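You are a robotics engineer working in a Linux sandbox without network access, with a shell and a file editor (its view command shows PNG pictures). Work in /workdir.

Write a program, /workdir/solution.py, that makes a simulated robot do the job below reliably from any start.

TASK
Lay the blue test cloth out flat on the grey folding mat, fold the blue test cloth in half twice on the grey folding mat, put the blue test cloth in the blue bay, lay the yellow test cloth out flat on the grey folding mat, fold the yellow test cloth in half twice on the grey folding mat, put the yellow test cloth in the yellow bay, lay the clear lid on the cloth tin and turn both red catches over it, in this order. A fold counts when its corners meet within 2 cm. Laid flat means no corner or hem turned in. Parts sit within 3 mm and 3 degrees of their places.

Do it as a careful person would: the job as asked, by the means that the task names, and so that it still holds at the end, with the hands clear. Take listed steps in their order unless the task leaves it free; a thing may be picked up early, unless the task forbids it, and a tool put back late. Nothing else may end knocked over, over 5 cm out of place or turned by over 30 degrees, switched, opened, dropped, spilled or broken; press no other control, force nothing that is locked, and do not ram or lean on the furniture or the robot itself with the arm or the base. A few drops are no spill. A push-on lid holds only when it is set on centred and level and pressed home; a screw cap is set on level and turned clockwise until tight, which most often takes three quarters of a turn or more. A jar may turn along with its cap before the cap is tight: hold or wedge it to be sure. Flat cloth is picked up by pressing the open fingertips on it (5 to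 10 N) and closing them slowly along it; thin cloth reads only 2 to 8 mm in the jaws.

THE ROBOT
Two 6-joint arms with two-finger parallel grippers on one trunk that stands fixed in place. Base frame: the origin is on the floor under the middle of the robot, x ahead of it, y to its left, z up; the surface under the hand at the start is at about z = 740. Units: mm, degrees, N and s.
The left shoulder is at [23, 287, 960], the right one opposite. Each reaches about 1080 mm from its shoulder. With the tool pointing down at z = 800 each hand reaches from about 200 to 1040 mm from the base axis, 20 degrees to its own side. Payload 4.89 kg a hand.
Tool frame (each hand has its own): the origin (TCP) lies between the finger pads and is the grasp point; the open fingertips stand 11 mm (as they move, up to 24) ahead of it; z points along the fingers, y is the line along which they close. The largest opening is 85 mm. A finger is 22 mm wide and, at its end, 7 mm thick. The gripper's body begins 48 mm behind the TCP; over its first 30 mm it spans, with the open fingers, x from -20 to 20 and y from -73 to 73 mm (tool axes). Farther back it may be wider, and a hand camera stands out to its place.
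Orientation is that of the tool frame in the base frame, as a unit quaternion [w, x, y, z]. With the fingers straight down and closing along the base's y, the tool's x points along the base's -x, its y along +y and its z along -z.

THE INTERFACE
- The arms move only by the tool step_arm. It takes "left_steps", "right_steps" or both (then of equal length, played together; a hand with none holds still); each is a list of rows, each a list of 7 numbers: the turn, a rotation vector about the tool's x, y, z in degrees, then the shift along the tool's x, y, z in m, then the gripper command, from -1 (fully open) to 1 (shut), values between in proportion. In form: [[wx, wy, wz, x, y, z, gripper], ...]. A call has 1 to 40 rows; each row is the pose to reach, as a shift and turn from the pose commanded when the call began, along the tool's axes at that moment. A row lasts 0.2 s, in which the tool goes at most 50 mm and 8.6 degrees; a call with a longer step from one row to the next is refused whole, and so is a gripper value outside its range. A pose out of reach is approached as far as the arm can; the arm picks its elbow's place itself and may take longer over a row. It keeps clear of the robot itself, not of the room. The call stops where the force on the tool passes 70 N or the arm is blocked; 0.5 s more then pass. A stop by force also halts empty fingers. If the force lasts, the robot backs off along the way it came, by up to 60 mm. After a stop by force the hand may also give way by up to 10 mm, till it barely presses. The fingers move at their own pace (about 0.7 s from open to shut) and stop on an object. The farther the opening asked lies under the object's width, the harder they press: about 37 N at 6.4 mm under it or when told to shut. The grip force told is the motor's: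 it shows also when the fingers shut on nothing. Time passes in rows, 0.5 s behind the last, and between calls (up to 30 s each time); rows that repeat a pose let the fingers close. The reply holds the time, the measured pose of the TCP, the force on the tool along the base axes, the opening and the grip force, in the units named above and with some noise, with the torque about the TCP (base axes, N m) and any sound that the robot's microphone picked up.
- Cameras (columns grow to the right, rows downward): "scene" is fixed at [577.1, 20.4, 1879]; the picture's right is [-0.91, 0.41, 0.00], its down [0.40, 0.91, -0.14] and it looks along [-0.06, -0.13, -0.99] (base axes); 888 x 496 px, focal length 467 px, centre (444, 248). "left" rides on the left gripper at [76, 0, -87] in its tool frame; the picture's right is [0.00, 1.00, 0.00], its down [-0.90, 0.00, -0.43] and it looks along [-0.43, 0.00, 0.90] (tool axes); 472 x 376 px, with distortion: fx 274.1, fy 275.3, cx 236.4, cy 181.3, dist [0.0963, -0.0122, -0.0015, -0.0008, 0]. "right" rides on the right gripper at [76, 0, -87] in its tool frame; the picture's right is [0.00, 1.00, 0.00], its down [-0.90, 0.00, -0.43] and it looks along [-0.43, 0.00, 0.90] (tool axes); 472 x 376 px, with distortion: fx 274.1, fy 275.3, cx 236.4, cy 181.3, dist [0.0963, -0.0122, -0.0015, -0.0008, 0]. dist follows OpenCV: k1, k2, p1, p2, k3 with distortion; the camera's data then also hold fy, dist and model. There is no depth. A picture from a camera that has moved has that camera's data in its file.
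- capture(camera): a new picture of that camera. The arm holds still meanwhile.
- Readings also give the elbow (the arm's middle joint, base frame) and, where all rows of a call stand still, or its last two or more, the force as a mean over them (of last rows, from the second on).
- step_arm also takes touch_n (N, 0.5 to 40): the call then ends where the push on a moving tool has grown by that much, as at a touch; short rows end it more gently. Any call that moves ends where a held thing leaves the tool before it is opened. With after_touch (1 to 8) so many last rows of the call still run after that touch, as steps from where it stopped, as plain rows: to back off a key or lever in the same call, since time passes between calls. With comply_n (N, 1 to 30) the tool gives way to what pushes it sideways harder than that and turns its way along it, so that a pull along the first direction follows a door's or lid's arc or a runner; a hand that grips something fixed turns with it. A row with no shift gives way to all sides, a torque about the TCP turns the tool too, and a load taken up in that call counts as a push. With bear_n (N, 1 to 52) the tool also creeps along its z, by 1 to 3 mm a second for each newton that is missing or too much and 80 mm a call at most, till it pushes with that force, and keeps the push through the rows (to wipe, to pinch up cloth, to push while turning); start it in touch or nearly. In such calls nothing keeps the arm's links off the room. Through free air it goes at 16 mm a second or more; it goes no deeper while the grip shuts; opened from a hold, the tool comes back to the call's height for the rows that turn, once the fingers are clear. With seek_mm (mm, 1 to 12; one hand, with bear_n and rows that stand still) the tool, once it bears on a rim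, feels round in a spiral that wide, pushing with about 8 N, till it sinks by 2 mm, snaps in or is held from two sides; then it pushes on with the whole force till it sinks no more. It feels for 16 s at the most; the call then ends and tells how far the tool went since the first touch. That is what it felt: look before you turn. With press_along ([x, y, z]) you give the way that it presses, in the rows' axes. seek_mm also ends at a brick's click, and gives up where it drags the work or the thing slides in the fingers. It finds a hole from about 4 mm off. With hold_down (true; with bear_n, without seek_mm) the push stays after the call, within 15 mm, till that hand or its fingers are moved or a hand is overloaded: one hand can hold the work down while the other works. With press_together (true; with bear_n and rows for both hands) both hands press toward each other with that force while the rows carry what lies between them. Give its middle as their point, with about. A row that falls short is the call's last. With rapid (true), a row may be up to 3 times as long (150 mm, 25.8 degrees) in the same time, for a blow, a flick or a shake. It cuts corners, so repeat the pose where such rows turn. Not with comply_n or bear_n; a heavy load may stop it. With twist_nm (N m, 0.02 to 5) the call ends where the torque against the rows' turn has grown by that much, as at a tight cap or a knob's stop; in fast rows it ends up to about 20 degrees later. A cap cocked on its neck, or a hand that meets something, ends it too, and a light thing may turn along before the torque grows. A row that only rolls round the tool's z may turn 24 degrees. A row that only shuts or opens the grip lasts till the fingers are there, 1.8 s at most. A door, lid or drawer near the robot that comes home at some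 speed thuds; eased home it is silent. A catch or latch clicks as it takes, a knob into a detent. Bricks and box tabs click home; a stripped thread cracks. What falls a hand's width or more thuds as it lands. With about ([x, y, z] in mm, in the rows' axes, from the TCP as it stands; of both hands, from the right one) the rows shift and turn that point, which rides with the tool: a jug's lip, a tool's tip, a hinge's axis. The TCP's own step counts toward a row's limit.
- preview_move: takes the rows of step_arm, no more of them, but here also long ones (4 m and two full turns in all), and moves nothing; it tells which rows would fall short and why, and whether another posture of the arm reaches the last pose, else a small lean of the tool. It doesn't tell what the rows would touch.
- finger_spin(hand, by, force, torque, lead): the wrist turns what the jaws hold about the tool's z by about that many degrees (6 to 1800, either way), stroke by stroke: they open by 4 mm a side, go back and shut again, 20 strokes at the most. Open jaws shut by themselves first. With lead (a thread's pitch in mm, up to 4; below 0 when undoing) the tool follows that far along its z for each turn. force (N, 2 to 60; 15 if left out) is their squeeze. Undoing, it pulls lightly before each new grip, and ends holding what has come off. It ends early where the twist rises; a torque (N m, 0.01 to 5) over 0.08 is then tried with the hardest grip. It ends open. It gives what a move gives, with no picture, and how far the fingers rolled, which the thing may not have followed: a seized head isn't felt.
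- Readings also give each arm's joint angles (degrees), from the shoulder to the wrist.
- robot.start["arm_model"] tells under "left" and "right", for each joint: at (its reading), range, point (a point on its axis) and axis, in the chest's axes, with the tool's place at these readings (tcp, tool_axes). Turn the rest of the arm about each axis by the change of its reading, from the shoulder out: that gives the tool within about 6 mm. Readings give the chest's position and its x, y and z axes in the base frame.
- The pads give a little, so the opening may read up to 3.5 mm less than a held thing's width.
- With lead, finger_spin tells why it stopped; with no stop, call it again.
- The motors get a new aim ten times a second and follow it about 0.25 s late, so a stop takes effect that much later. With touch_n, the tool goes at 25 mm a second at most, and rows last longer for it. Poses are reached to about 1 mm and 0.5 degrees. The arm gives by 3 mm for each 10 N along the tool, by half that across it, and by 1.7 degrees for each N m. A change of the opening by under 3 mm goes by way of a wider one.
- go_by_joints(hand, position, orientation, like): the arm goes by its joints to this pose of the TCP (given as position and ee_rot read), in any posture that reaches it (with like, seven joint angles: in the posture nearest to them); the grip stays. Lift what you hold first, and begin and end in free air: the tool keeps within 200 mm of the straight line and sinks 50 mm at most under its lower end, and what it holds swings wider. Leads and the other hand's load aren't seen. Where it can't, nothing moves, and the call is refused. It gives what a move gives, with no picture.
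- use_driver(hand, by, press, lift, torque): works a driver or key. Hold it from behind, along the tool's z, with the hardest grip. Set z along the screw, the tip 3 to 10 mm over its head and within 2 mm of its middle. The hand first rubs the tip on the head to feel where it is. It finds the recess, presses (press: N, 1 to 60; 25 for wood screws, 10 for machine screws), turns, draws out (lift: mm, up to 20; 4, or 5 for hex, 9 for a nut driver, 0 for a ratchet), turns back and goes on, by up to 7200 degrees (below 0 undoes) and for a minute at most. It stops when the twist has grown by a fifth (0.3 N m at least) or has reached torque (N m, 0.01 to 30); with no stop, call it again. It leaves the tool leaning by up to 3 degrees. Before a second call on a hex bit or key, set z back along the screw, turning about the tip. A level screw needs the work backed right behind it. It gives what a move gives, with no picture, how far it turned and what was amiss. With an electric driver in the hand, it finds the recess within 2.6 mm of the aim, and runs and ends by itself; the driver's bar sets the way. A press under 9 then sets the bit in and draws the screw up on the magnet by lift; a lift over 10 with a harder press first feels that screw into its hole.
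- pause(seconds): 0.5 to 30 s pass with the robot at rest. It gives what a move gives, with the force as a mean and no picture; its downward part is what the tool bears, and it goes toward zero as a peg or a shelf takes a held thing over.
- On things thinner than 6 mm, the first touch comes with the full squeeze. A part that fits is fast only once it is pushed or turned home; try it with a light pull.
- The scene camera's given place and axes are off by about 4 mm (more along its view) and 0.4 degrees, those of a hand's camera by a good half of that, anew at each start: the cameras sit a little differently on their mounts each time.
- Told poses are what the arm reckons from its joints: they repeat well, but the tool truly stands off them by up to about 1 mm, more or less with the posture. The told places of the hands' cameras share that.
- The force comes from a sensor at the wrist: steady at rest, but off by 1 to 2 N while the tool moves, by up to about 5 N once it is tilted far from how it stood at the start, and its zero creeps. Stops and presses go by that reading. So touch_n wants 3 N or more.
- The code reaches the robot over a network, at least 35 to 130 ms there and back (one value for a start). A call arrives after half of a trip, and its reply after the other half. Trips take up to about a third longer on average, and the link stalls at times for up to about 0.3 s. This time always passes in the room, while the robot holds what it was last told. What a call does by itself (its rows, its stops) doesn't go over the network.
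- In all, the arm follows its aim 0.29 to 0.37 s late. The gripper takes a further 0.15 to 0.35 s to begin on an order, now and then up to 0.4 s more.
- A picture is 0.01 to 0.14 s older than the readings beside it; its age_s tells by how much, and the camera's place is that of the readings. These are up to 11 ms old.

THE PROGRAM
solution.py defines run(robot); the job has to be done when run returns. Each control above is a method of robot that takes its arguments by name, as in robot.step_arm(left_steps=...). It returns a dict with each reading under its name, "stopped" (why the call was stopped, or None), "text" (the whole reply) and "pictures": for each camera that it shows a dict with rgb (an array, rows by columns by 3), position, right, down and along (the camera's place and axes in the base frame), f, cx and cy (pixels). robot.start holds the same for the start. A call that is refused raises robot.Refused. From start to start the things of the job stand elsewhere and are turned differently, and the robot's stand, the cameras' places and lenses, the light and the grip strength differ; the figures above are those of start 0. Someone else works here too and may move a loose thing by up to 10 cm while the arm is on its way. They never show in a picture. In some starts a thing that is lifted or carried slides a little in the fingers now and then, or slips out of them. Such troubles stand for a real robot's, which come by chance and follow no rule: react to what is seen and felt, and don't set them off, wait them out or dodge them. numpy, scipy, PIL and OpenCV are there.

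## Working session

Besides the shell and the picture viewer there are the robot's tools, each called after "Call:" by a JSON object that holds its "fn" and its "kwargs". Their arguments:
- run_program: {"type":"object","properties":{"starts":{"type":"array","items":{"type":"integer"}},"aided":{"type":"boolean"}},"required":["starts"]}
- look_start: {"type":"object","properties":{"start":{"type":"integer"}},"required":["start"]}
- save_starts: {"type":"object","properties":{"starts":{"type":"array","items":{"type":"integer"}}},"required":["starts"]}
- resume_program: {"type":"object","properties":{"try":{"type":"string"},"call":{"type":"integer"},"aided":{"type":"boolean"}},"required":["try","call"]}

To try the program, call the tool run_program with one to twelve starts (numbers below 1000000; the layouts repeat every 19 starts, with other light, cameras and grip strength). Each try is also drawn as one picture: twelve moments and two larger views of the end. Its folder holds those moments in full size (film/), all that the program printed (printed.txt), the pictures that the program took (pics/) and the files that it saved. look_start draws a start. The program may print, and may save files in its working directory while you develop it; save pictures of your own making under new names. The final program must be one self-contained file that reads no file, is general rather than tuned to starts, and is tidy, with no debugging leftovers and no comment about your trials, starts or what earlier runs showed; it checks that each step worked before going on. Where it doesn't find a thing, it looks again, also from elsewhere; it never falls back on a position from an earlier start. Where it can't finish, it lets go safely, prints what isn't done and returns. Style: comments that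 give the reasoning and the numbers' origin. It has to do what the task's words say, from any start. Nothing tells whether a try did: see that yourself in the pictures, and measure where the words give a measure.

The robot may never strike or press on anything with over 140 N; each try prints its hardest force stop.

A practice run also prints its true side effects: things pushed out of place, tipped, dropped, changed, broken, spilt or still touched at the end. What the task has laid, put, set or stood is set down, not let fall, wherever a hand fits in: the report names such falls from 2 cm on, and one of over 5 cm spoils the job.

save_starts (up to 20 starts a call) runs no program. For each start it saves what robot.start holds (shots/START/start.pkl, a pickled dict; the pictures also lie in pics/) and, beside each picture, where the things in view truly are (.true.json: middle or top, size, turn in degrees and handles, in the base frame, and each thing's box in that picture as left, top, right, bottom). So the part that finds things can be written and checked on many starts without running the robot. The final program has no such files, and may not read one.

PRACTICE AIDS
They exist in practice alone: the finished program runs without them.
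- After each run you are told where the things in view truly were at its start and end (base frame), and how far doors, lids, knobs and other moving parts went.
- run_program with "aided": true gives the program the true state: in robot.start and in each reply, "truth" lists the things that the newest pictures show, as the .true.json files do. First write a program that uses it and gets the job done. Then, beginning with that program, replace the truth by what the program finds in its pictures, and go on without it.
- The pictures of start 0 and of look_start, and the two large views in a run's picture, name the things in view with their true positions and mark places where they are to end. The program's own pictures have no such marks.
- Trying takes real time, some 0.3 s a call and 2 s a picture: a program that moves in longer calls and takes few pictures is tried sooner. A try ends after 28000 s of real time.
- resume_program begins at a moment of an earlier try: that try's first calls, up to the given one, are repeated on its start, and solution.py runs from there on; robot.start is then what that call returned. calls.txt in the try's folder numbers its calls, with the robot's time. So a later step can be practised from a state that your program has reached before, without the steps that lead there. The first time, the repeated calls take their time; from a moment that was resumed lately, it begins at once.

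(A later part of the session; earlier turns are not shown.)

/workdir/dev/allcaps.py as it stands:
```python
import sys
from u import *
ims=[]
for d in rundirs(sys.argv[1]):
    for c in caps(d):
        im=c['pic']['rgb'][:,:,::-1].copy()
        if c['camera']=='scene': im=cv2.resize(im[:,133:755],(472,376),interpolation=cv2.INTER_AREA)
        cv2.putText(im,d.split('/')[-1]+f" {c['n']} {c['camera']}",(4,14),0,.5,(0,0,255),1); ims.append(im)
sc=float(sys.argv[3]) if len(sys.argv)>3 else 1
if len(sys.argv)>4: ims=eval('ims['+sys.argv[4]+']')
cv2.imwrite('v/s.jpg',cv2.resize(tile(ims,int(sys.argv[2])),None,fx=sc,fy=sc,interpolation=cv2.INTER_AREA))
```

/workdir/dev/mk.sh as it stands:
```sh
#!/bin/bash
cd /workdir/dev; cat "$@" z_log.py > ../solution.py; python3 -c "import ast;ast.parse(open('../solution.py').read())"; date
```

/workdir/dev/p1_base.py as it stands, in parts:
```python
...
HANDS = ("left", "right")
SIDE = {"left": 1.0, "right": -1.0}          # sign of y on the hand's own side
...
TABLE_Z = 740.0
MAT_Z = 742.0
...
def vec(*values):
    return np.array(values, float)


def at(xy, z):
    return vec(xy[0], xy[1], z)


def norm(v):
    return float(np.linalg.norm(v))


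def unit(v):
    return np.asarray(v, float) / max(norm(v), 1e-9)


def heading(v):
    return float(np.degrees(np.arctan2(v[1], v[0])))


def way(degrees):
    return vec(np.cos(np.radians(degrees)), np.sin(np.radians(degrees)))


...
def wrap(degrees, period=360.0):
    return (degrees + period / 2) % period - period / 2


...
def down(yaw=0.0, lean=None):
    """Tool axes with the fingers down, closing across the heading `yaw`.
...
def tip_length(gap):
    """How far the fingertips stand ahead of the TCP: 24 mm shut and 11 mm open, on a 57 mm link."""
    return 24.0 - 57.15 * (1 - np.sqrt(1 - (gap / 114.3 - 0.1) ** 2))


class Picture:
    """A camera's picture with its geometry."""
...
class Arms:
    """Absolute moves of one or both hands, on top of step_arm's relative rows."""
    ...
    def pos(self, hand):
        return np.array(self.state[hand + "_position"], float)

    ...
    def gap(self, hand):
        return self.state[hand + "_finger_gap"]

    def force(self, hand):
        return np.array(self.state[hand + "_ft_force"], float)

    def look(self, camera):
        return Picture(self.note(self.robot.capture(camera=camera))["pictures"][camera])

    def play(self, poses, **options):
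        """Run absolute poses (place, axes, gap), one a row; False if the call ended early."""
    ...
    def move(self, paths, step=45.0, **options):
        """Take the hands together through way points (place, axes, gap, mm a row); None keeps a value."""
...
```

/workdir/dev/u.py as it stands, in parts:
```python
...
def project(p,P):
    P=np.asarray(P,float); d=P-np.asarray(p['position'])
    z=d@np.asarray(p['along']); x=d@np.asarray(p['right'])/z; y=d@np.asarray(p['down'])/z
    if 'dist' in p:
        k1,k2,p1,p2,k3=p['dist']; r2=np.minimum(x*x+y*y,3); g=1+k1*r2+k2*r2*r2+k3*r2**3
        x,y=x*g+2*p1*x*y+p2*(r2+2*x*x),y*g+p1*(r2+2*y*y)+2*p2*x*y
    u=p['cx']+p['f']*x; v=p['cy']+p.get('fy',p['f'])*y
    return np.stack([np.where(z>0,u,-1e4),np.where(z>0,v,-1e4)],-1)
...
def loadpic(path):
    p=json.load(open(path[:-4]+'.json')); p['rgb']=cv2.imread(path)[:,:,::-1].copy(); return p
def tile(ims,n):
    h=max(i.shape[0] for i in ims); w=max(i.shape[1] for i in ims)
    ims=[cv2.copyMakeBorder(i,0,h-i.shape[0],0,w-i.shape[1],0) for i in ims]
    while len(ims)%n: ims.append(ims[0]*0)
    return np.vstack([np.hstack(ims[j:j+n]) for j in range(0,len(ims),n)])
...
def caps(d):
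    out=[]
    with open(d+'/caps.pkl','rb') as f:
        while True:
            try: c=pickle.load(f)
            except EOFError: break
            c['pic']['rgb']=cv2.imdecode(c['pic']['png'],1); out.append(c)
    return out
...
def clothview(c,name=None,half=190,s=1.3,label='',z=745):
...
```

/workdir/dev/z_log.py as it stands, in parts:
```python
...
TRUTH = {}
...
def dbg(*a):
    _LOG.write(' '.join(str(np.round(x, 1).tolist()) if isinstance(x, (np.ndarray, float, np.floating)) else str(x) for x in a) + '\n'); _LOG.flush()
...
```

View /workdir/start0/pics/000_scene.png

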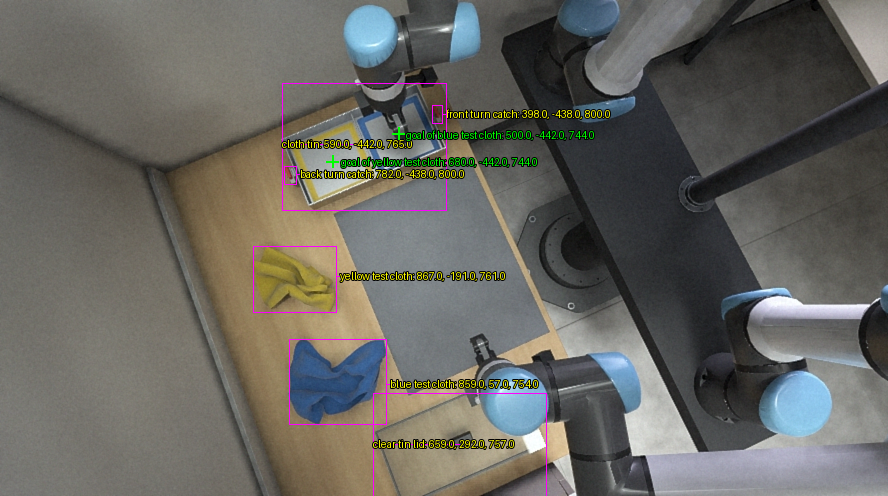

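```bash
cd /workdir/dev; cat ../shots/0/pics/000_scene.true.json | python3 -c "
import json,sys
d=json.load(sys.stdin)
d=d['things'] if isinstance(d,dict) else d
for o in d: print(json.dumps(o))
"; ls ../shots/0/pics; cat > heaps.py <<'E'
from u import *
ims=[]
for s in range(19):
    p=loadpic(f'../shots/{s}/pics/000_scene.png')
    d=json.load(open(f'../shots/{s}/pics/000_scene.true.json')); d=d['things'] if isinstance(d,dict) else d
    c=dict(pic=p,truth={o['name']:o for o in d})
    for n in ('blue','yellow'):
        ims.append(clothview(c,n,half=150,s=1.5,label=str(s),z=760))
cv2.imwrite('v/s.jpg',tile(ims,8))
E
rm -f v/s.jpg; python3 heaps.py
```

```text
{"name": "blue test cloth", "centre": [859.0, 57.0, 754.0], "corners": [[976.0, 97.0, 756.0], [819.0, 130.0, 745.0], [733.0, 14.0, 741.0], [923.0, -62.0, 755.0]], "top_z": 786.0, "own_corners": [[763.0, 61.0, 741.0], [733.0, 14.0, 741.0], [908.0, -65.0, 764.0], [946.0, 132.0, 745.0]], "lies_open": 0.4, "box": [289, 339, 386, 424]}
{"name": "grey folding mat", "top": [545.0, -82.0, 742.0], "size": [476.0, 366.0], "yaw": -90.0}
{"name": "blue bay", "top": [500.0, -442.0, 744.0], "size": [174.0, 174.0], "yaw": -90.0}
{"name": "yellow test cloth", "centre": [867.0, -191.0, 761.0], "corners": [[967.0, -228.0, 741.0], [828.0, -100.0, 755.0], [794.0, -163.0, 741.0], [908.0, -307.0, 741.0]], "top_z": 801.0, "own_corners": [[837.0, -119.0, 756.0], [829.0, -224.0, 741.0], [920.0, -296.0, 741.0], [948.0, -167.0, 741.0]], "lies_open": 0.27, "box": [253, 246, 336, 312]}
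{"name": "yellow bay", "top": [680.0, -442.0, 744.0], "size": [174.0, 174.0], "yaw": -90.0}
{"name": "clear tin lid", "centre": [659.0, 292.0, 757.0], "size": [184.0, 358.0, 34.0], "yaw": 89.0, "tilt": 0, "foot_top_z": [740.0, 774.0], "box": [373, 393, 546, 496]}
{"name": "front turn catch", "centre": [398.0, -438.0, 800.0], "handles": [[398.0, -442.0, 804.0]], "moves": "turns", "axis": [0.0, 0.0, -1.0], "pivot": [398.0, -442.0, 792.0], "now": -0.0, "shut_open": [0.0, 90.0], "box": [432, 105, 442, 123]}
{"name": "cloth tin", "centre": [590.0, -442.0, 765.0], "size": [184.0, 402.0, 51.0], "yaw": -90.0, "tilt": 0, "foot_top_z": [740.0, 791.0], "box": [282, 83, 446, 210]}
{"name": "back turn catch", "centre": [782.0, -438.0, 800.0], "handles": [[782.0, -442.0, 804.0]], "moves": "turns", "axis": [0.0, 0.0, 1.0], "pivot": [782.0, -442.0, 792.0], "now": 0.0, "shut_open": [0.0, 90.0], "box": [284, 166, 296, 184]}
000_left.json
000_left.png
000_left.true.json
000_right.json
000_right.png
000_right.true.json
000_scene.json
000_scene.png
000_scene.true.json
```

View /workdir/dev/v/s.jpg

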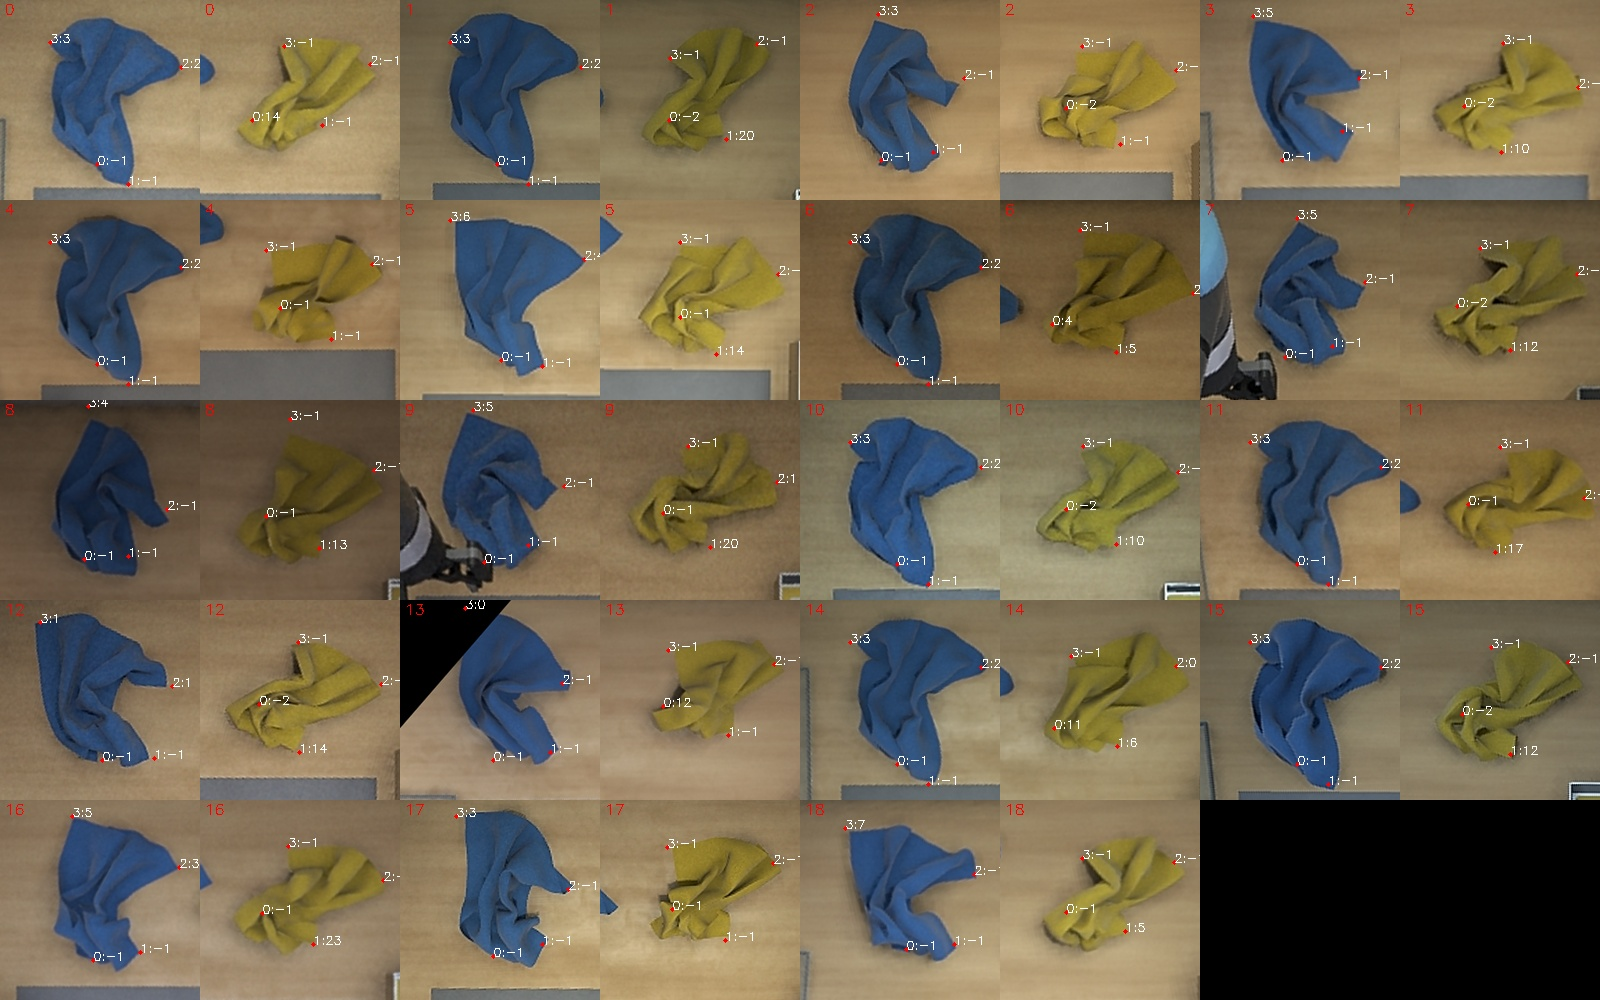

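```bash
cd /workdir/runs; for d in 006_start16 006_start35 006_start54; do echo $d; grep -A14 "TRUE hang" $d/log.txt | cut -c1-200; done; grep -B3 -A1 "STOP.*[fF]orce" 006_start92/log.txt | cut -c1-420
```

```text
006_start16
TRUE hang blue [[255.0, 28.0, 848.0], [306.0, -209.0, 863.0], [329.0, -190.0, 1073.0], [325.0, 25.0, 1070.0]] 0.2 1074.0
[11 114s t=26.6] step_arm 1  l:[315.4, 18.2, 1079.8] F[-0.5, -0.6, -0.3] g1.8/20.9 r:[314.9, -181.6, 1080.1] F[-0.3, 1.1, 0.3] g2.4/3.8
[12 117s t=27.6] step_arm 1  l:[315.0, 21.5, 1080.6] F[-0.4, -0.2, 0.0] g1.8/21.0 r:[315.4, -185.9, 1080.2] F[0.0, 0.8, -0.2] g2.4/3.8
[13 121s t=28.6] step_arm 1  l:[314.5, 25.5, 1079.4] F[-0.4, -2.8, -0.1] g1.8/21.0 r:[314.7, -189.9, 1080.2] F[-0.5, 3.6, 0.1] g2.8/4.7
[14 122s t=None] capture  {'camera': 'left'}
TRUE taut blue [[258.0, 35.0, 852.0], [309.0, -212.0, 858.0], [330.0, -203.0, 1073.0], [327.0, 37.0, 1071.0]] 0.2 1074.0
[15 143s t=33.5] step_arm 20  l:[559.8, 24.2, 770.7] F[-0.6, -1.5, 1.0] g1.8/20.7 r:[561.0, -189.3, 771.7] F[0.2, 1.8, 0.8] g2.4/4.2
[16 145s t=None] capture  {'camera': 'left'}
TRUE laid blue [[316.0, 33.0, 761.0], [334.0, -195.0, 743.0], [576.0, -203.0, 765.0], [572.0, 36.0, 762.0]] 0.8 770.0
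[17 150s t=36.1] step_arm 4  l:[559.5, 24.3, 830.7] F[-0.3, 0.6, -0.2] g50.0/0.0 r:[560.7, -189.3, 831.4] F[-0.5, -0.2, -0.3] g50.4/0.1
[18 152s t=38.6] step_arm 8  r:[323.9, -379.8, 1020.3] F[-0.1, -0.2, -0.4] g85.0/0.1
[19 155s t=41.0] step_arm 8  l:[350.6, -82.4, 1080.3] F[-0.6, 0.0, 0.1] g84.7/0.0
[20 156s t=None] capture  {'camera': 'left'}
TRUE flat blue [[315.0, 36.0, 743.0], [334.0, -195.0, 743.0], [582.0, -203.0, 761.0], [577.0, 44.0, 753.0]] 0.8 770.0
006_start35
TRUE hang blue [[281.0, -42.0, 897.0], [287.0, -167.0, 851.0], [326.0, -186.0, 1087.0], [346.0, 28.0, 1072.0]] 0.2 1087.0
[11 121s t=25.6] step_arm 1  l:[316.2, 16.4, 1080.7] F[0.0, -6.1, -0.7] g2.0/35.7 r:[315.2, -180.4, 1080.5] F[-0.2, 5.6, -0.9] g2.0/35.1
[12 122s t=None] capture  {'camera': 'left'}
TRUE taut blue [[273.0, -51.0, 901.0], [292.0, -162.0, 852.0], [326.0, -191.0, 1086.0], [346.0, 34.0, 1070.0]] 0.2 1086.0
[13 142s t=30.4] step_arm 20  l:[558.5, 16.5, 770.1] F[-0.1, -6.5, -0.3] g2.0/35.8 r:[559.8, -180.9, 770.7] F[-0.9, 5.5, -0.2] g2.0/35.4
[14 143s t=None] capture  {'camera': 'left'}
TRUE laid blue [[366.0, -41.0, 743.0], [331.0, -160.0, 760.0], [571.0, -192.0, 776.0], [589.0, 34.0, 760.0]] 0.6 784.0
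[15 150s t=33.8] step_arm 4  l:[558.9, 16.9, 829.6] F[-0.3, -0.1, -0.7] g50.0/0.1 r:[559.8, -182.2, 831.0] F[0.0, 0.2, -0.8] g50.0/0.1
[16 152s t=36.3] step_arm 9  r:[324.4, -380.2, 1019.8] F[-0.5, 0.5, -0.4] g84.8/0.0
[17 155s t=38.6] step_arm 8  l:[350.8, -83.5, 1079.6] F[-0.7, -0.8, -0.4] g85.2/0.0
[18 156s t=None] capture  {'camera': 'left'}
TRUE flat blue [[357.0, -26.0, 746.0], [331.0, -160.0, 760.0], [567.0, -196.0, 769.0], [585.0, 38.0, 758.0]] 0.6 784.0
006_start54
TRUE hang blue [[258.0, -40.0, 893.0], [285.0, -163.0, 846.0], [325.0, -187.0, 1068.0], [340.0, 11.0, 1060.0]] 0.2 1073.0
[11 111s t=23.6] step_arm 1  l:[315.0, 16.5, 1081.0] F[1.0, -14.9, -0.6] g3.1/33.4 r:[314.6, -180.5, 1081.0] F[-0.8, 15.0, 0.4] g2.4/14.4
[12 112s t=None] capture  {'camera': 'left'}
TRUE taut blue [[280.0, -52.0, 893.0], [303.0, -158.0, 840.0], [327.0, -194.0, 1071.0], [340.0, 17.0, 1057.0]] 0.2 1073.0
[13 133s t=28.4] step_arm 20  l:[558.6, 16.9, 772.9] F[-2.3, -15.9, 4.4] g2.4/33.6 r:[559.5, -183.5, 771.8] F[-1.4, 16.9, 0.8] g2.4/14.6
[14 134s t=None] capture  {'camera': 'left'}
TRUE laid blue [[360.0, -51.0, 743.0], [324.0, -181.0, 750.0], [572.0, -197.0, 761.0], [582.0, 18.0, 748.0]] 0.7 769.0
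[15 144s t=32.5] step_arm 4  l:[560.1, 21.2, 830.4] F[0.5, -0.2, -0.3] g49.6/0.1 r:[560.5, -187.5, 830.6] F[0.1, -0.3, 0.2] g50.3/0.0
[16 146s t=34.8] step_arm 8  r:[324.9, -382.2, 1018.9] F[-0.1, -0.6, 0.3] g85.3/0.0
[17 148s t=37.2] step_arm 8  l:[348.9, -83.0, 1079.2] F[0.4, 0.2, 0.2] g85.3/0.1
[18 149s t=None] capture  {'camera': 'left'}
TRUE flat blue [[357.0, -50.0, 743.0], [324.0, -181.0, 750.0], [569.0, -201.0, 766.0], [588.0, 10.0, 747.0]] 0.7 770.0
[1 5s t=3.4] step_arm 13  l:[861.2, 65.0, 771.9] F[2.5, 3.5, 0.2] g60.3/0.2 r:[798.1, -64.8, 772.1] F[-1.3, -2.3, 1.0] g60.3/0.1
[2 9s t=4.5] step_arm 4 {'touch_n': 3.5} l:[861.1, 64.5, 769.0] F[1.6, 0.6, -1.0] g60.3/0.1 STOP stopped in row 3 (left hand): the force on the tool changed by as much
[3 13s t=5.7] step_arm 4 {'touch_n': 3.5} r:[797.8, -64.9, 769.0] F[0.4, -0.5, -0.7] g60.3/0.0 STOP stopped in row 3 (right hand): the force on the tool changed by as muc
[4 56s t=15.2] step_arm 9 {'bear_n': np.int64(12)} l:[862.1, 63.7, 766.2] F[-1.3, 0.8, 13.9] g1.5/37.6 r:[798.2, -63.8, 765.2] F[-1.3, 0.4, 12.2] g2.0/11.0
--
TRUE flat blue [[321.0, 72.0, 743.0], [324.0, -202.0, 748.0], [578.0, -203.0, 758.0], [578.0, 48.0, 744.0]] 0.9 763.0
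[23 149s t=41.9] step_arm 6  l:[446.1, 48.0, 900.4] F[0.5, 0.8, 0.2] g85.3/0.0
[24 152s t=44.3] step_arm 8  l:[329.6, 62.5, 774.6] F[0.0, 0.6, 0.7] g45.2/0.0 r:[343.0, -182.9, 776.0] F[0.1, 0.2, -0.4] g44.8/0.1
[25 155s t=45.8] step_arm 4 {'touch_n': 3.5} l:[330.3, 61.4, 765.6] F[0.6, 1.1, 1.4] g45.2/0.0 STOP stopped in row 4 (left hand): the force on the tool changed by as much
[26 160s t=47.3] step_arm 4 {'touch_n': 3.5} r:[343.4, -182.7, 765.1] F[-0.3, 0.2, 1.9] g44.8/0.2 STOP stopped in row 4 (right hand): the force on the tool changed by as muc
[27 168s t=49.6] step_arm 12 {'bear_n': np.int64(8)} l:[330.0, 61.5, 767.8] F[0.4, 0.3, 0.7] g27.6/0.0 r:[343.2, -182.4, 767.0] F[0.7, 0.0, 1.0] g28.8/0.1 STOP stopped in row 5 (right hand): the held thing left the tool; the comma
--
[33 202s t=None] capture  {'camera': 'left'}
TRUE after blue [[321.0, 71.0, 759.0], [317.0, -195.0, 748.0], [578.0, -203.0, 758.0], [581.0, 48.0, 744.0]] 0.9 764.0
[34 204s t=62.7] step_arm 13  l:[554.7, 23.4, 764.7] F[0.0, 0.8, -0.6] g85.3/0.0 r:[564.9, -188.5, 765.0] F[0.5, -0.4, -0.2] g85.3/0.2
[35 207s t=64.2] step_arm 4 {'touch_n': 3.5} l:[554.8, 23.3, 754.6] F[0.1, 1.2, 1.2] g85.3/0.2 STOP stopped in row 4 (left hand): the force on the tool changed by as much
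[36 213s t=65.7] step_arm 4 {'touch_n': 3.5} r:[564.7, -188.6, 752.8] F[-0.4, -0.2, 2.0] g85.3/0.0 STOP stopped in row 4 (right hand): the force on the tool changed by as muc
[37 228s t=70.0] step_arm 7 {'bear_n': np.int64(8)} l:[555.5, 23.4, 765.4] F[1.4, 0.1, 1.3] g43.3/0.0 r:[564.1, -188.8, 764.3] F[-0.5, -1.2, 1.4] g42.8/0.1 STOP stopped in row 4 (right hand): the held thing left the tool; the comma
--
[43 275s t=None] capture  {'camera': 'left'}
TRUE after blue [[340.0, 81.0, 746.0], [325.0, -195.0, 748.0], [576.0, -186.0, 760.0], [576.0, 27.0, 743.0]] 0.8 769.0
[44 280s t=84.3] step_arm 13  l:[349.0, 69.2, 776.5] F[0.1, 0.6, 0.3] g45.2/0.0 r:[351.2, -170.5, 774.5] F[0.6, -0.4, -0.2] g44.8/0.1
[45 285s t=85.9] step_arm 5 {'touch_n': 3.5} l:[348.7, 69.5, 765.3] F[0.5, 1.4, 2.0] g45.2/0.0 STOP stopped in row 5 (left hand): the force on the tool changed by as much
[46 290s t=87.4] step_arm 4 {'touch_n': 3.5} r:[351.3, -170.5, 765.1] F[-0.9, -0.5, 0.5] g44.8/0.1 STOP stopped in row 4 (right hand): the force on the tool changed by as muc
[47 320s t=94.9] step_arm 12 {'bear_n': np.int64(8)} l:[348.2, 69.1, 768.2] F[-0.8, 1.4, 0.9] g1.5/37.5 r:[351.2, -170.0, 767.4] F[1.1, 0.8, 0.3] g0.0/30.5
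[48 329s t=97.4] step_arm 2  l:[348.6, 69.0, 768.1] F[0.2, 1.3, 0.3] g1.5/37.7 r:[352.0, -170.0, 767.4] F[0.3, 0.0, 1.1] g0.0/30.2 STOP stopped in row 2 (right hand): the force on the tool passed its limit 
[49 332s t=98.5] step_arm 2  l:[348.6, 68.8, 768.5] F[0.1, 1.1, -0.1] g1.5/37.9 r:[352.1, -169.9, 767.1] F[0.9, 0.3, 1.4] g0.0/31.0
--
[53 348s t=None] capture  {'camera': 'left'}
TRUE after blue [[341.0, 79.0, 764.0], [320.0, -187.0, 748.0], [577.0, -185.0, 757.0], [576.0, 27.0, 743.0]] 0.8 768.0
[54 353s t=106.5] step_arm 13  l:[564.8, 18.3, 772.8] F[0.2, 0.7, 0.2] g55.2/0.1 r:[558.0, -165.5, 774.1] F[0.1, -0.6, 0.5] g55.2/0.2
[55 358s t=107.9] step_arm 4 {'touch_n': 3.5} l:[564.6, 18.3, 763.7] F[-0.1, 0.6, 1.4] g55.6/0.1 STOP stopped in row 4 (left hand): the force on the tool changed by as much
[56 363s t=109.4] step_arm 4 {'touch_n': 3.5} r:[557.9, -165.4, 762.9] F[0.5, -0.1, 1.6] g55.6/1.0 STOP stopped in row 4 (right hand): the force on the tool changed by as muc
[57 402s t=117.4] step_arm 5 {'bear_n': np.int64(8)} l:[564.3, 19.1, 768.1] F[-3.4, 3.4, 8.6] g4.1/8.8 r:[556.9, -165.7, 767.6] F[-1.9, -1.1, 9.2] g2.8/38.4
--
[63 434s t=None] capture  {'camera': 'left'}
TRUE after blue [[345.0, 82.0, 747.0], [338.0, -192.0, 748.0], [575.0, -162.0, 753.0], [580.0, 4.0, 758.0]] 0.8 776.0
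[64 437s t=127.4] step_arm 13  l:[354.1, 71.9, 763.9] F[0.2, 0.7, -0.2] g84.8/0.0 r:[351.6, -177.8, 764.9] F[0.4, 0.1, 0.5] g84.8/0.1
[65 439s t=128.9] step_arm 4 {'touch_n': 3.5} l:[353.6, 71.2, 753.4] F[0.4, 0.7, 0.6] g84.8/0.5 STOP stopped in row 4 (left hand): the force on the tool changed by as much
[66 441s t=130.4] step_arm 4 {'touch_n': 3.5} r:[352.1, -177.8, 753.1] F[-0.5, -0.3, 1.6] g84.8/0.7 STOP stopped in row 4 (right hand): the force on the tool changed by as muc
[67 446s t=132.4] step_arm 22 {'bear_n': np.int64(8)} l:[353.6, 70.8, 759.1] F[-1.3, 4.0, 10.9] g68.7/3.4 r:[351.4, -177.4, 757.8] F[-0.2, 0.2, 0.4] g77.6/0.0 STOP stopped in row 3 (right hand): the held thing left the tool; the comma
[68 453s t=134.0] step_arm 2  l:[353.8, 70.1, 767.1] F[-0.2, 0.0, 0.1] g2.8/3.0 r:[352.1, -177.3, 766.1] F[0.1, -1.8, 1.4] g9.7/0.1 STOP stopped in row 1 (left hand): the force on the tool passed its limit a
[69 458s t=135.2] step_arm 2  l:[353.7, 70.0, 766.7] F[0.2, -0.2, 2.7] g2.0/10.2 r:[351.8, -177.0, 765.9] F[-0.4, 0.3, 3.1] g1.5/12.2
--
[73 470s t=None] capture  {'camera': 'left'}
TRUE after blue [[350.0, 87.0, 757.0], [348.0, -179.0, 743.0], [582.0, -183.0, 749.0], [577.0, 21.0, 760.0]] 0.7 775.0
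[74 475s t=142.4] step_arm 13  l:[554.5, 4.9, 776.2] F[0.7, 0.3, -0.4] g45.2/0.0 r:[568.2, -169.2, 776.3] F[0.7, 0.0, -0.1] g45.2/0.0
[75 479s t=143.9] step_arm 4 {'touch_n': 3.5} l:[554.6, 4.9, 765.6] F[0.2, 0.5, 1.1] g45.2/0.4 STOP stopped in row 4 (left hand): the force on the tool changed by as much
[76 483s t=145.4] step_arm 4 {'touch_n': 3.5} r:[568.3, -169.0, 765.1] F[0.0, -0.5, 1.8] g45.6/0.3 STOP stopped in row 4 (right hand): the force on the tool changed by as muc
[77 497s t=149.4] step_arm 12 {'bear_n': np.int64(12)} l:[553.8, 6.0, 767.6] F[-3.9, 5.7, 12.5] g2.4/37.5 r:[567.3, -169.7, 767.3] F[-3.2, -1.5, 14.2] g2.0/37.7
```

```bash
cd /workdir/dev; cat > col.py <<'E'
from u import *
def samp(p,P,r=3):
    u,v=project(p,np.array(P,float)); u=int(u);v=int(v)
    h,w=p['rgb'].shape[:2]
    if not(r<=u<w-r and r<=v<h-r): return None
    return np.median(p['rgb'][v-r:v+r+1,u-r:u+r+1].reshape(-1,3),0)
def lc(c): return np.log([(c[0]+4)/(c[1]+4),(c[2]+4)/(c[1]+4)])
for s in range(19):
    p=loadpic(f'../shots/{s}/pics/000_scene.png')
    d=json.load(open(f'../shots/{s}/pics/000_scene.true.json')); T={o['name']:o for o in (d['things'] if isinstance(d,dict) else d)}
    m=np.array(T['grey folding mat']['top'])
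    g=samp(p,m+[100,-60,0]); out=f'{s} mat {g} {lc(g).round(2)}'
    for n,P in (('blue',T['blue test cloth']['centre']),('yel',T['yellow test cloth']['centre']),('wood',m+[230,-330,0]),('wood2',m+[500,0,0])):
        c=samp(p,P)
        if c is not None: out+=f' | {n} {int(c[1])} {(lc(c)-lc(g)).round(2)}'
    print(out)
E
python3 col.py; rm -f v/s.jpg; python3 allcaps.py 006_start92 4 0.8 '0:8'
```

```text
0 mat [130. 137. 140.] [-0.05  0.02] | blue 75 [-0.31  0.36] | yel 96 [ 0.16 -0.73] | wood 98 [ 0.1  -0.15] | wood2 118 [ 0.21 -0.34]
1 mat [ 95. 103. 104.] [-0.08  0.01] | blue 61 [-0.38  0.37] | yel 75 [ 0.16 -0.8 ] | wood 119 [ 0.12 -0.45] | wood2 90 [ 0.2  -0.33]
2 mat [129. 128. 123.] [ 0.01 -0.04] | blue 75 [-0.28  0.29] | yel 84 [ 0.16 -0.73] | wood 68 [ 0.07 -0.23] | wood2 107 [ 0.2  -0.34]
3 mat [121. 126. 129.] [-0.04  0.02] | blue 58 [-0.3   0.35] | yel 122 [ 0.14 -0.72] | wood 99 [ 0.18 -0.3 ] | wood2 104 [ 0.2  -0.34]
4 mat [108. 106. 102.] [ 0.02 -0.04] | blue 58 [-0.38  0.38] | yel 74 [ 0.18 -0.68] | wood 58 [ 0.19 -0.26] | wood2 93 [ 0.19 -0.29]
5 mat [132. 137. 136.] [-0.04 -0.01] | blue 70 [-0.32  0.33] | yel 133 [ 0.16 -0.84] | wood 117 [ 0.2  -0.28] | wood2 113 [ 0.2  -0.32]
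6 mat [93. 91. 82.] [ 0.02 -0.1 ] | blue 57 [-0.35  0.35] | yel 56 [ 0.16 -0.66] | wood 155 [ 0.05 -0.13] | wood2 82 [ 0.21 -0.33]
7 mat [102. 106. 106.] [-0.04  0.  ] | blue 66 [-0.28  0.31] | yel 66 [ 0.17 -0.61] | wood 44 [ 0.02 -0.04] | wood2 91 [ 0.2  -0.33]
8 mat [73. 73. 77.] [0.   0.05] | blue 36 [-0.36  0.39] | yel 63 [ 0.18 -1.  ] | wood 58 [ 0.19 -0.27] | wood2 64 [ 0.2  -0.32]
9 mat [ 99. 100. 103.] [-0.01  0.03] | blue 69 [-0.33  0.3 ] | yel 69 [ 0.16 -0.56] | wood 78 [-0.02 -0.34] | wood2 88 [ 0.2  -0.33]
10 mat [114. 131. 142.] [-0.13  0.08] | blue 77 [-0.31  0.35] | yel 100 [ 0.16 -0.77] | wood 105 [ 0.19 -0.23] | wood2 105 [ 0.21 -0.34]
11 mat [113. 112. 109.] [ 0.01 -0.03] | blue 63 [-0.45  0.4 ] | yel 74 [ 0.15 -0.57] | wood 92 [ 0.18 -0.3 ] | wood2 96 [ 0.18 -0.32]
12 mat [117. 119. 125.] [-0.02  0.05] | blue 62 [-0.44  0.38] | yel 99 [ 0.15 -0.73] | wood 82 [ 0.15 -0.25] | wood2 100 [ 0.2  -0.34]
13 mat [114. 119. 130.] [-0.04  0.09] | blue 65 [-0.28  0.28] | yel 110 [ 0.17 -0.8 ] | wood 148 [ 0.07 -0.47] | wood2 106 [ 0.21 -0.34]
14 mat [108. 117. 120.] [-0.08  0.02] | blue 66 [-0.46  0.38] | yel 111 [ 0.17 -0.88] | wood 77 [ 0.16 -0.24] | wood2 104 [ 0.2  -0.29]
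15 mat [ 95. 108. 120.] [-0.12  0.1 ] | blue 63 [-0.32  0.35] | yel 78 [ 0.17 -0.72] | wood 76 [-0.01 -0.02] | wood2 92 [ 0.21 -0.32]
16 mat [111. 116. 127.] [-0.04  0.09] | blue 65 [-0.22  0.29] | yel 94 [ 0.17 -0.76] | wood 113 [ 0.08 -0.1 ] | wood2 107 [ 0.22 -0.33]
17 mat [129. 133. 130.] [-0.03 -0.02] | blue 83 [-0.34  0.27] | yel 96 [ 0.15 -0.8 ] | wood 66 [ 0.19 -0.33] | wood2 120 [ 0.19 -0.27]
18 mat [129. 137. 146.] [-0.06  0.06] | blue 92 [-0.41  0.34] | yel 135 [ 0.14 -0.84] | wood 105 [ 0.04 -0.17] | wood2 118 [ 0.2  -0.33]
```

View /workdir/dev/v/s.jpg

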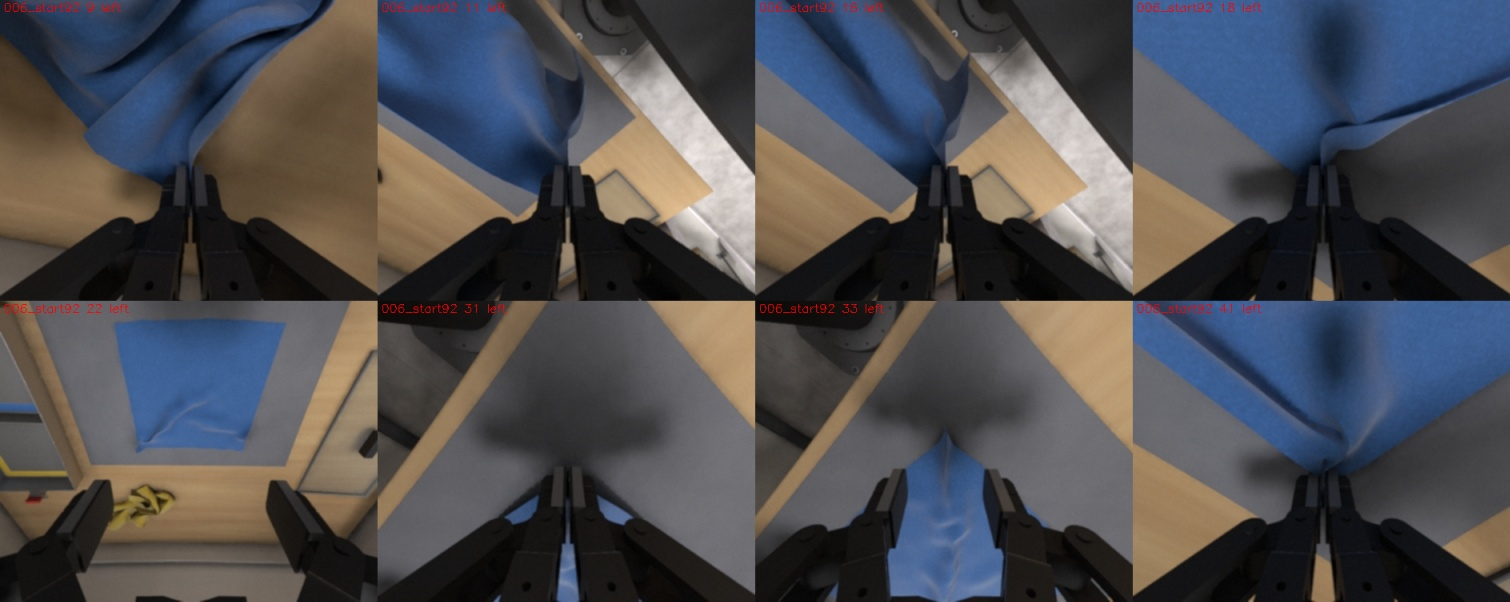

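```bash
cd /workdir/dev; cat > p2_see.py <<'E'

class Plan:
    """A picture redrawn as seen from above on the level plane z: columns run along x, rows along y."""

    def __init__(self, picture, centre, half, z=MAT_Z, mm=1.0, grey=(1.0, 1.0, 1.0)):
        self.origin, self.mm = np.asarray(centre[:2], float) - half, mm
        x, y = np.meshgrid(*[self.origin[i] + np.arange(0, 2 * half[i], mm) for i in (0, 1)])
        pixels = picture.project(np.stack([x, y, np.full_like(x, z)], -1)).astype(np.float32)
        height, width = picture.rgb.shape[:2]
        self.seen = np.all((pixels >= 1) & (pixels <= (width - 2, height - 2)), -1)
        rgb = cv2.GaussianBlur(picture.rgb.astype(np.float32), (0, 0), 0.6) * (np.mean(grey) / np.float32(grey))
        self.rgb = cv2.remap(rgb.astype(np.float32), pixels[..., 0], pixels[..., 1], cv2.INTER_LINEAR)
        self.xy = np.stack([x, y], -1)
        # Log ratios against green do not change with shade; the offset calms the noise in the dark.
        logs = np.log(self.rgb + 6)
        self.red, self.blue = logs[..., 0] - logs[..., 1], logs[..., 2] - logs[..., 1]

    def places(self, pixels):
        return self.origin + np.asarray(pixels, float) * self.mm

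    def sample(self, image, places):
        pixels = (np.asarray(places, float) - self.origin) / self.mm
        return ndimage.map_coordinates(image.astype(np.float32), [pixels[..., 1], pixels[..., 0]], order=1)

    def cloth_colour(self, colour):
        """About 1 on that cloth and 0 or less on mat and wood.

        Against grey, (red, blue) is (-0.3, 0.35) on the blue cloth, (0.16, -0.75) on the yellow one
        and (0.2, -0.33) on wood.
        """
        if colour == "blue":
            return (self.blue - self.red) / 0.7
        return (-self.blue - 1.5 * self.red) / 0.5


def blobs(mask, least):
    """The connected parts of a mask with at least that many pixels, largest first."""
    count, labels, stats, _ = cv2.connectedComponentsWithStats(mask.astype(np.uint8))
    order = sorted(range(1, count), key=lambda i: -stats[i, cv2.CC_STAT_AREA])
    return [labels == i for i in order if stats[i, cv2.CC_STAT_AREA] >= least]


def tidy(mask, close, open_):
    disc = lambda size: cv2.getStructuringElement(cv2.MORPH_ELLIPSE, (size, size))
    mask = cv2.morphologyEx(mask.astype(np.uint8), cv2.MORPH_OPEN, disc(open_))
    return ndimage.binary_fill_holes(cv2.morphologyEx(mask, cv2.MORPH_CLOSE, disc(close)))


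def cross(a, b):
    return a[..., 0] * b[..., 1] - a[..., 1] * b[..., 0]


class Corner:
    """A jutting point of an outline: its tip, the way into the cloth, its angle and its two straight edges."""

    def __init__(self, index, tip, inward, angle, edges):
        self.index, self.tip, self.inward, self.angle, self.edges = index, tip, inward, angle, edges


class Outline:
    """The rim of a cloth as seen from above, counterclockwise, a point every 2 mm."""

    def __init__(self, plan, mask):
        pixels = max(cv2.findContours(mask.astype(np.uint8), cv2.RETR_EXTERNAL, cv2.CHAIN_APPROX_NONE)[0], key=len)[:, 0]
        points = ndimage.gaussian_filter1d(plan.places(pixels), 2.0, axis=0, mode="wrap")
        if cross(points, np.roll(points, -1, 0)).sum() < 0:
            points = points[::-1]
        ring = np.vstack([points, points[:1]])
        along = np.r_[0, np.cumsum(np.linalg.norm(np.diff(ring, axis=0), axis=1))]
        self.points = np.stack([np.interp(np.arange(0, along[-1], 2.0), along, ring[:, i]) for i in (0, 1)], -1)
        self.area = mask.sum() * plan.mm ** 2
        self.centre = plan.xy[mask].mean(0)
        self.whole = bool(plan.seen[ndimage.binary_dilation(mask, iterations=3)].all()
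                          and not (mask[[0, -1]].any() or mask[:, [0, -1]].any()))
        self.corners = self.find_corners()

    def arc(self, first, last):
        return self.points[np.arange(first, last + np.sign(last - first), np.sign(last - first)) % len(self.points)]

    def angles(self, span):
        ahead, behind = (np.roll(self.points, -k, 0) - self.points for k in (span, -span))
        return np.degrees(np.arctan2(cross(ahead, behind), (ahead * behind).sum(1))) % 360

    def straight(self, index, sense):
        """How far the rim runs from a corner, one way, before it bends by more than 3 mm."""
        length = 0.0
        for count in range(8, len(self.points) // 2, 2):
            arc = self.arc(index + 3 * sense, index + count * sense)
            if np.abs(cross(arc - arc[0], unit(arc[-1] - arc[0]))).max() > 3 + 0.015 * count:
                break
            length = norm(arc[-1] - self.points[index])
        return length

    def find_corners(self):
        sharp = 0.6 * self.angles(8) + 0.4 * self.angles(16)
        corners = []
        for index in np.flatnonzero((sharp == ndimage.minimum_filter1d(sharp, 21, mode="wrap")) & (sharp < 150)):
            ways = [unit(np.diff(self.arc(index + 3 * s, index + 15 * s)[[0, -1]], axis=0)[0]) for s in (1, -1)]
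            angle = (heading(ways[1]) - heading(ways[0])) % 360
            corners.append(Corner(index, self.points[index], way(heading(ways[0]) + angle / 2), angle,
                                  [self.straight(index, s) for s in (1, -1)]))
        return corners


def find_cloth(plan, colour, allowed=True):
    """The outline of the largest patch of that colour, or None."""
    found = blobs(tidy((plan.cloth_colour(colour) > 0.45) & plan.seen & allowed, 9, 3), 5000 / plan.mm ** 2)
    return Outline(plan, found[0]) if found else None
E
cat > x6.py <<'E'

def cloth(name): return TRUTH[name + ' test cloth']
def corners(name): return np.array(cloth(name)['own_corners'])
def tell(name, tag=''): dbg('TRUE', tag, name, corners(name), str(cloth(name)['lies_open']), cloth(name)['top_z'])

class Job:
    def __init__(s, robot):
        s.arms = Arms(robot); s.robot = robot
        s.mat = np.array(TRUTH['grey folding mat']['top'][:2]); s.grey = {}
        s.rng = np.random.default_rng(int(robot.start['pictures']['scene']['f']*10))
    def park(s, h): return (at(s.mat + vec(-120, SIDE[h]*340), 1020), down(0), None)
    def view(s, xy, height=390, lean=-15):
        a = s.arms; axes = down(0, vec(lean, 0))
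        cam = at(xy, MAT_Z) - height / np.cos(np.radians(20+lean)) * (down(0, vec(lean+20, 0))[:, 2])
        tcp = cam - axes @ vec(76, 0, -87)
        a.move({'right': [(tcp, axes, 85)], 'left': [s.park('left')]})
        pic = a.look('right')
        if 'right' not in s.grey:
            pl = Plan(pic, s.mat, vec(170, 220), mm=4); s.grey['right'] = np.median(pl.rgb[pl.seen], 0)
        return pic
    def see(s, colour, xy=None, **kw):
        xy = s.mat if xy is None else xy
        pl = Plan(s.view(xy, **kw), xy, vec(260, 300), grey=s.grey.get('right'), z=MAT_Z+3)
        return find_cloth(pl, colour, pl.xy[..., 1] > s.mat[1] - 262)
    def grip(s, spots, gap=45, press=1.5):
        a = s.arms
        hi = {h: max(a.pos(h)[2], 830) for h in spots}
        floor = {h: MAT_Z if np.all(np.abs(p - s.mat) < (183, 238)) else TABLE_Z for h, (p, r) in spots.items()}
        path = {h: [(at(p, 840), r, gap), (at(p, floor[h] + tip_length(gap) + 10),), (at(p, floor[h] + tip_length(gap) - press), None, None, 6), ()] for h, (p, r) in spots.items()}
        if not a.move(path): 
            dbg('short'); return False
        gaps = list(np.linspace(gap, 0, int(round(gap / 11)) + 1)[1:]) + [0]
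        a.play({h: [(at(p, floor[h] + tip_length(g) - press), r, g) for g in gaps] for h, (p, r) in spots.items()})
        if any(a.gap(h) > 8 or a.order[h] > 0 for h in spots):
            a.play({h: [(at(p, floor[h] + tip_length(0)), r, 0)] * 2 for h, (p, r) in spots.items()})
        a.move({h: [(at(p, 800), None, 0, 15)] for h, (p, r) in spots.items()})
        return all(a.gap(h) > 1.2 for h in spots)
    def release(s, hands, gap=40):
        a = s.arms
        a.move({h: [(at(a.pos(h), min(a.pos(h)[2], 770)), None, None, 20), (None, None, gap), (at(a.pos(h), 800), None, None, 15), (at(a.pos(h), 860),)] for h in hands})
    def fetch(s, colour):
        a = s.arms
        s.view(s.mat)
        for k in range(4):
            c = np.array(cloth(colour)['centre'][:2])
            o = s.see(colour, c, lean=15, height=330)
            good = [k for k in o.corners if norm(k.tip - vec(60, -420)) < 900]
            k = min(good, key=lambda k: abs(k.angle - 85) + 0.1 * norm(k.tip - vec(60, -420)) + 15 * s.rng.random())
            p = k.tip + 18 * k.inward; yaw = wrap(heading(k.inward), 180)
            dbg('FETCH', k.tip, k.angle)
            if s.grip({'right': (p, down(yaw))}, gap=55): break
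            s.release(['right'])
        m = s.mat
        a.move({'right': [(at(p - vec(60, 0), 950),), (at(m + vec(30, 230), 1130), down(0)), (), (), (at(m + vec(0, -190), 768), None, None, 35)]})
        s.release(['right'])
        return [a.pos('right')[:2]]
    def spread(s, o, pair, inset=15, gap=45):
        a = s.arms; m = s.mat
        l, r = sorted(pair, key=lambda k: -k.tip[1] + 0.15 * k.tip[0])
        rho = wrap(90 - heading(l.tip - r.tip))
        sense = 1 if cross(l.tip - r.tip, o.centre - r.tip) > 0 else -1
        pts = {'left': l.tip + inset * l.inward, 'right': r.tip + inset * r.inward}
        base = {'left': heading(l.inward), 'right': heading(r.inward)}
        best = None
        for fl in (-180, 0, 180):
            for fr in (-180, 0, 180):
                y = {'left': wrap(base['left'], 180) + fl, 'right': wrap(base['right'], 180) + fr}
                cam = {h: pts[h] - 85 * way(y[h]) for h in HANDS}
                gap_ = min(norm(cam['left'] - cam['right']) + 20, norm(cam['left'] - pts['right']), norm(cam['right'] - pts['left']))
                ext = max(max(abs(y[h]), abs(y[h] + rho)) for h in HANDS)
                cost = sum(abs(y[h] + rho / 2) for h in HANDS) + 8 * max(0, 140 - gap_) + 50 * max(0, ext - 145)
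                if best is None or cost < best[0]: best = cost, y
        yaw = best[1]
        dbg('PAIR', l.tip, r.tip, 'ang', l.angle, r.angle, 'rho', rho, 'sense', sense, yaw)
        if not s.grip({h: (pts[h], down(yaw[h])) for h in HANDS}, gap=gap):
            s.release(HANDS); return None
        mid = (pts['left'] + pts['right']) / 2; w = norm(pts['left'] - pts['right']) / 2
        x0 = max(m[0] - 230, 245) if sense > 0 else min(m[0] + 190, 745)
        goal = vec(x0, m[1] + 20)
        path = {h: [] for h in HANDS}
        for t, z in ((0.0, 850), (0.15, 950), (0.4, 1030), (0.7, 1060), (1, 1060)):
            for h in HANDS:
                path[h].append((at(mid + t * (goal - mid) + SIDE[h] * (w - 4) * way(90 - rho * (1 - t)), z), down(yaw[h] + rho * t)))
        if not a.move(path): dbg('short hang')
        for k in range(4):
            if a.force('right')[1] - a.force('left')[1] > 3 or min(a.gap(h) for h in HANDS) < 1: break
            if a.move({h: [(at(goal + vec(0, SIDE[h] * 195), 1060), None, None, 5)] for h in HANDS}, touch_n=3.0): break
        w = (a.pos('left')[1] - a.pos('right')[1]) / 2
        pull = (a.force('right')[1] - a.force('left')[1]) / 2
        dbg('WIDTH', 2 * w, pull)
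        w -= min(4, max(0, pull - 1.5) * .4)
        x1 = m[0] + sense * 125
        y = lambda h: goal[1] + SIDE[h] * w
        a.move({h: [(vec(x0, y(h), 1045),), (vec(x1 - sense * 45, y(h), 800), None, None, 35), (vec(x1, y(h), 768), None, None, 20)] for h in HANDS})
        held = [a.pos(h)[:2] for h in HANDS]
        s.release(HANDS)
        return held
    def choose(s, o, held):
        ks = o.corners
        def depth(p):
            return norm(p - held[0]) if len(held) == 1 else abs(cross(unit(held[1] - held[0]), p - held[0]))
        deep = max(depth(k.tip) for k in ks)
        def true(k):
            p = np.exp(-((k.angle - 90) / 28) ** 2) * (0.5 + 0.5 * min(1, min(k.edges) / 70))
            return p * (1.0 if depth(k.tip) > deep - 15 else 0.7 if depth(k.tip) > 0.4 * deep else 0.35) + 0.03
        best = None
        for i, p in enumerate(ks):
            for q in ks[:i]:
                d = norm(p.tip - q.tip)
                if d < 165 or d > 400: continue
                n = len(o.points); gapn = abs(p.index - q.index); arc = 2 * min(gapn, n - gapn)
                v = true(p) * true(q) * (1 if d < 290 else 0.25) * (1 if arc < 310 else 0.5) * np.exp(0.15 * s.rng.normal())
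                if best is None or v > best[0]: best = v, (p, q)
        return best[1] if best else None
E
cat > e6.py <<'E'
def run(robot):
    j = Job(robot); a = j.arms
    colour = 'blue' if j.rng.random() < .5 else 'yellow'
    held = j.fetch(colour)
    for it in range(6):
        o = j.see(colour); tell(colour, f'it{it}')
        dbg('AREA', o.area, o.whole, len(o.corners))
        if it == 5 or cloth(colour)['lies_open'] > .93: break
        pair = j.choose(o, held)
        if pair is None: dbg('nopair'); break
        held = j.spread(o, pair) or held
    print(colour, it, cloth(colour)['lies_open'])
E
sed -i 's/pl = Plan(s.view(xy, \*\*kw), xy, vec(260, 300), grey=s.grey.get(.right.), z=MAT_Z+3)/pic = s.view(xy, **kw); pl = Plan(pic, xy, vec(260, 300), grey=s.grey["right"], z=MAT_Z+3)/' x6.py
cat > t1.py <<'E'
import sys
exec(open('p1_base.py').read()+open('p2_see.py').read())
import u
c=u.caps('../runs/006_start92')[4]
pic=Picture(c['pic']); m=np.array(c['truth']['grey folding mat']['top'][:2])
pl=Plan(pic,m,vec(170,220),mm=4); g=np.median(pl.rgb[pl.seen],0); print(g)
import time;t=time.time()
pl=Plan(pic,m,vec(260,300),grey=(120,120,125)); o=find_cloth(pl,'blue'); print(time.time()-t,o.area,o.whole)
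for k in o.corners: print(k.tip.round(),k.inward.round(2),round(k.angle),np.round(k.edges))
print(c['truth']['blue test cloth'])
E
python3 t1.py; ./mk.sh p1_base.py p2_see.py x6.py e6.py
```

```text
[ 82.45835  101.396576 119.776436]
0.08511805534362793 68355.0 True
[ 589. -207.] [-0.78  0.63] 41 [38. 34.]
[582.  44.] [-0.74 -0.67] 77 [ 47. 222.]
[326.  70.] [ 0.64 -0.77] 89 [187. 258.]
[ 328. -203.] [0.65 0.76] 99 [246. 206.]
{'name': 'blue test cloth', 'centre': [450.0, -73.0, 745.0], 'corners': [[578.0, -203.0, 758.0], [578.0, 48.0, 744.0], [321.0, 72.0, 743.0], [324.0, -202.0, 748.0]], 'top_z': 763.0, 'own_corners': [[321.0, 72.0, 743.0], [324.0, -202.0, 748.0], [578.0, -203.0, 758.0], [578.0, 48.0, 744.0]], 'lies_open': 0.89}
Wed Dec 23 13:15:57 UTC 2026
```

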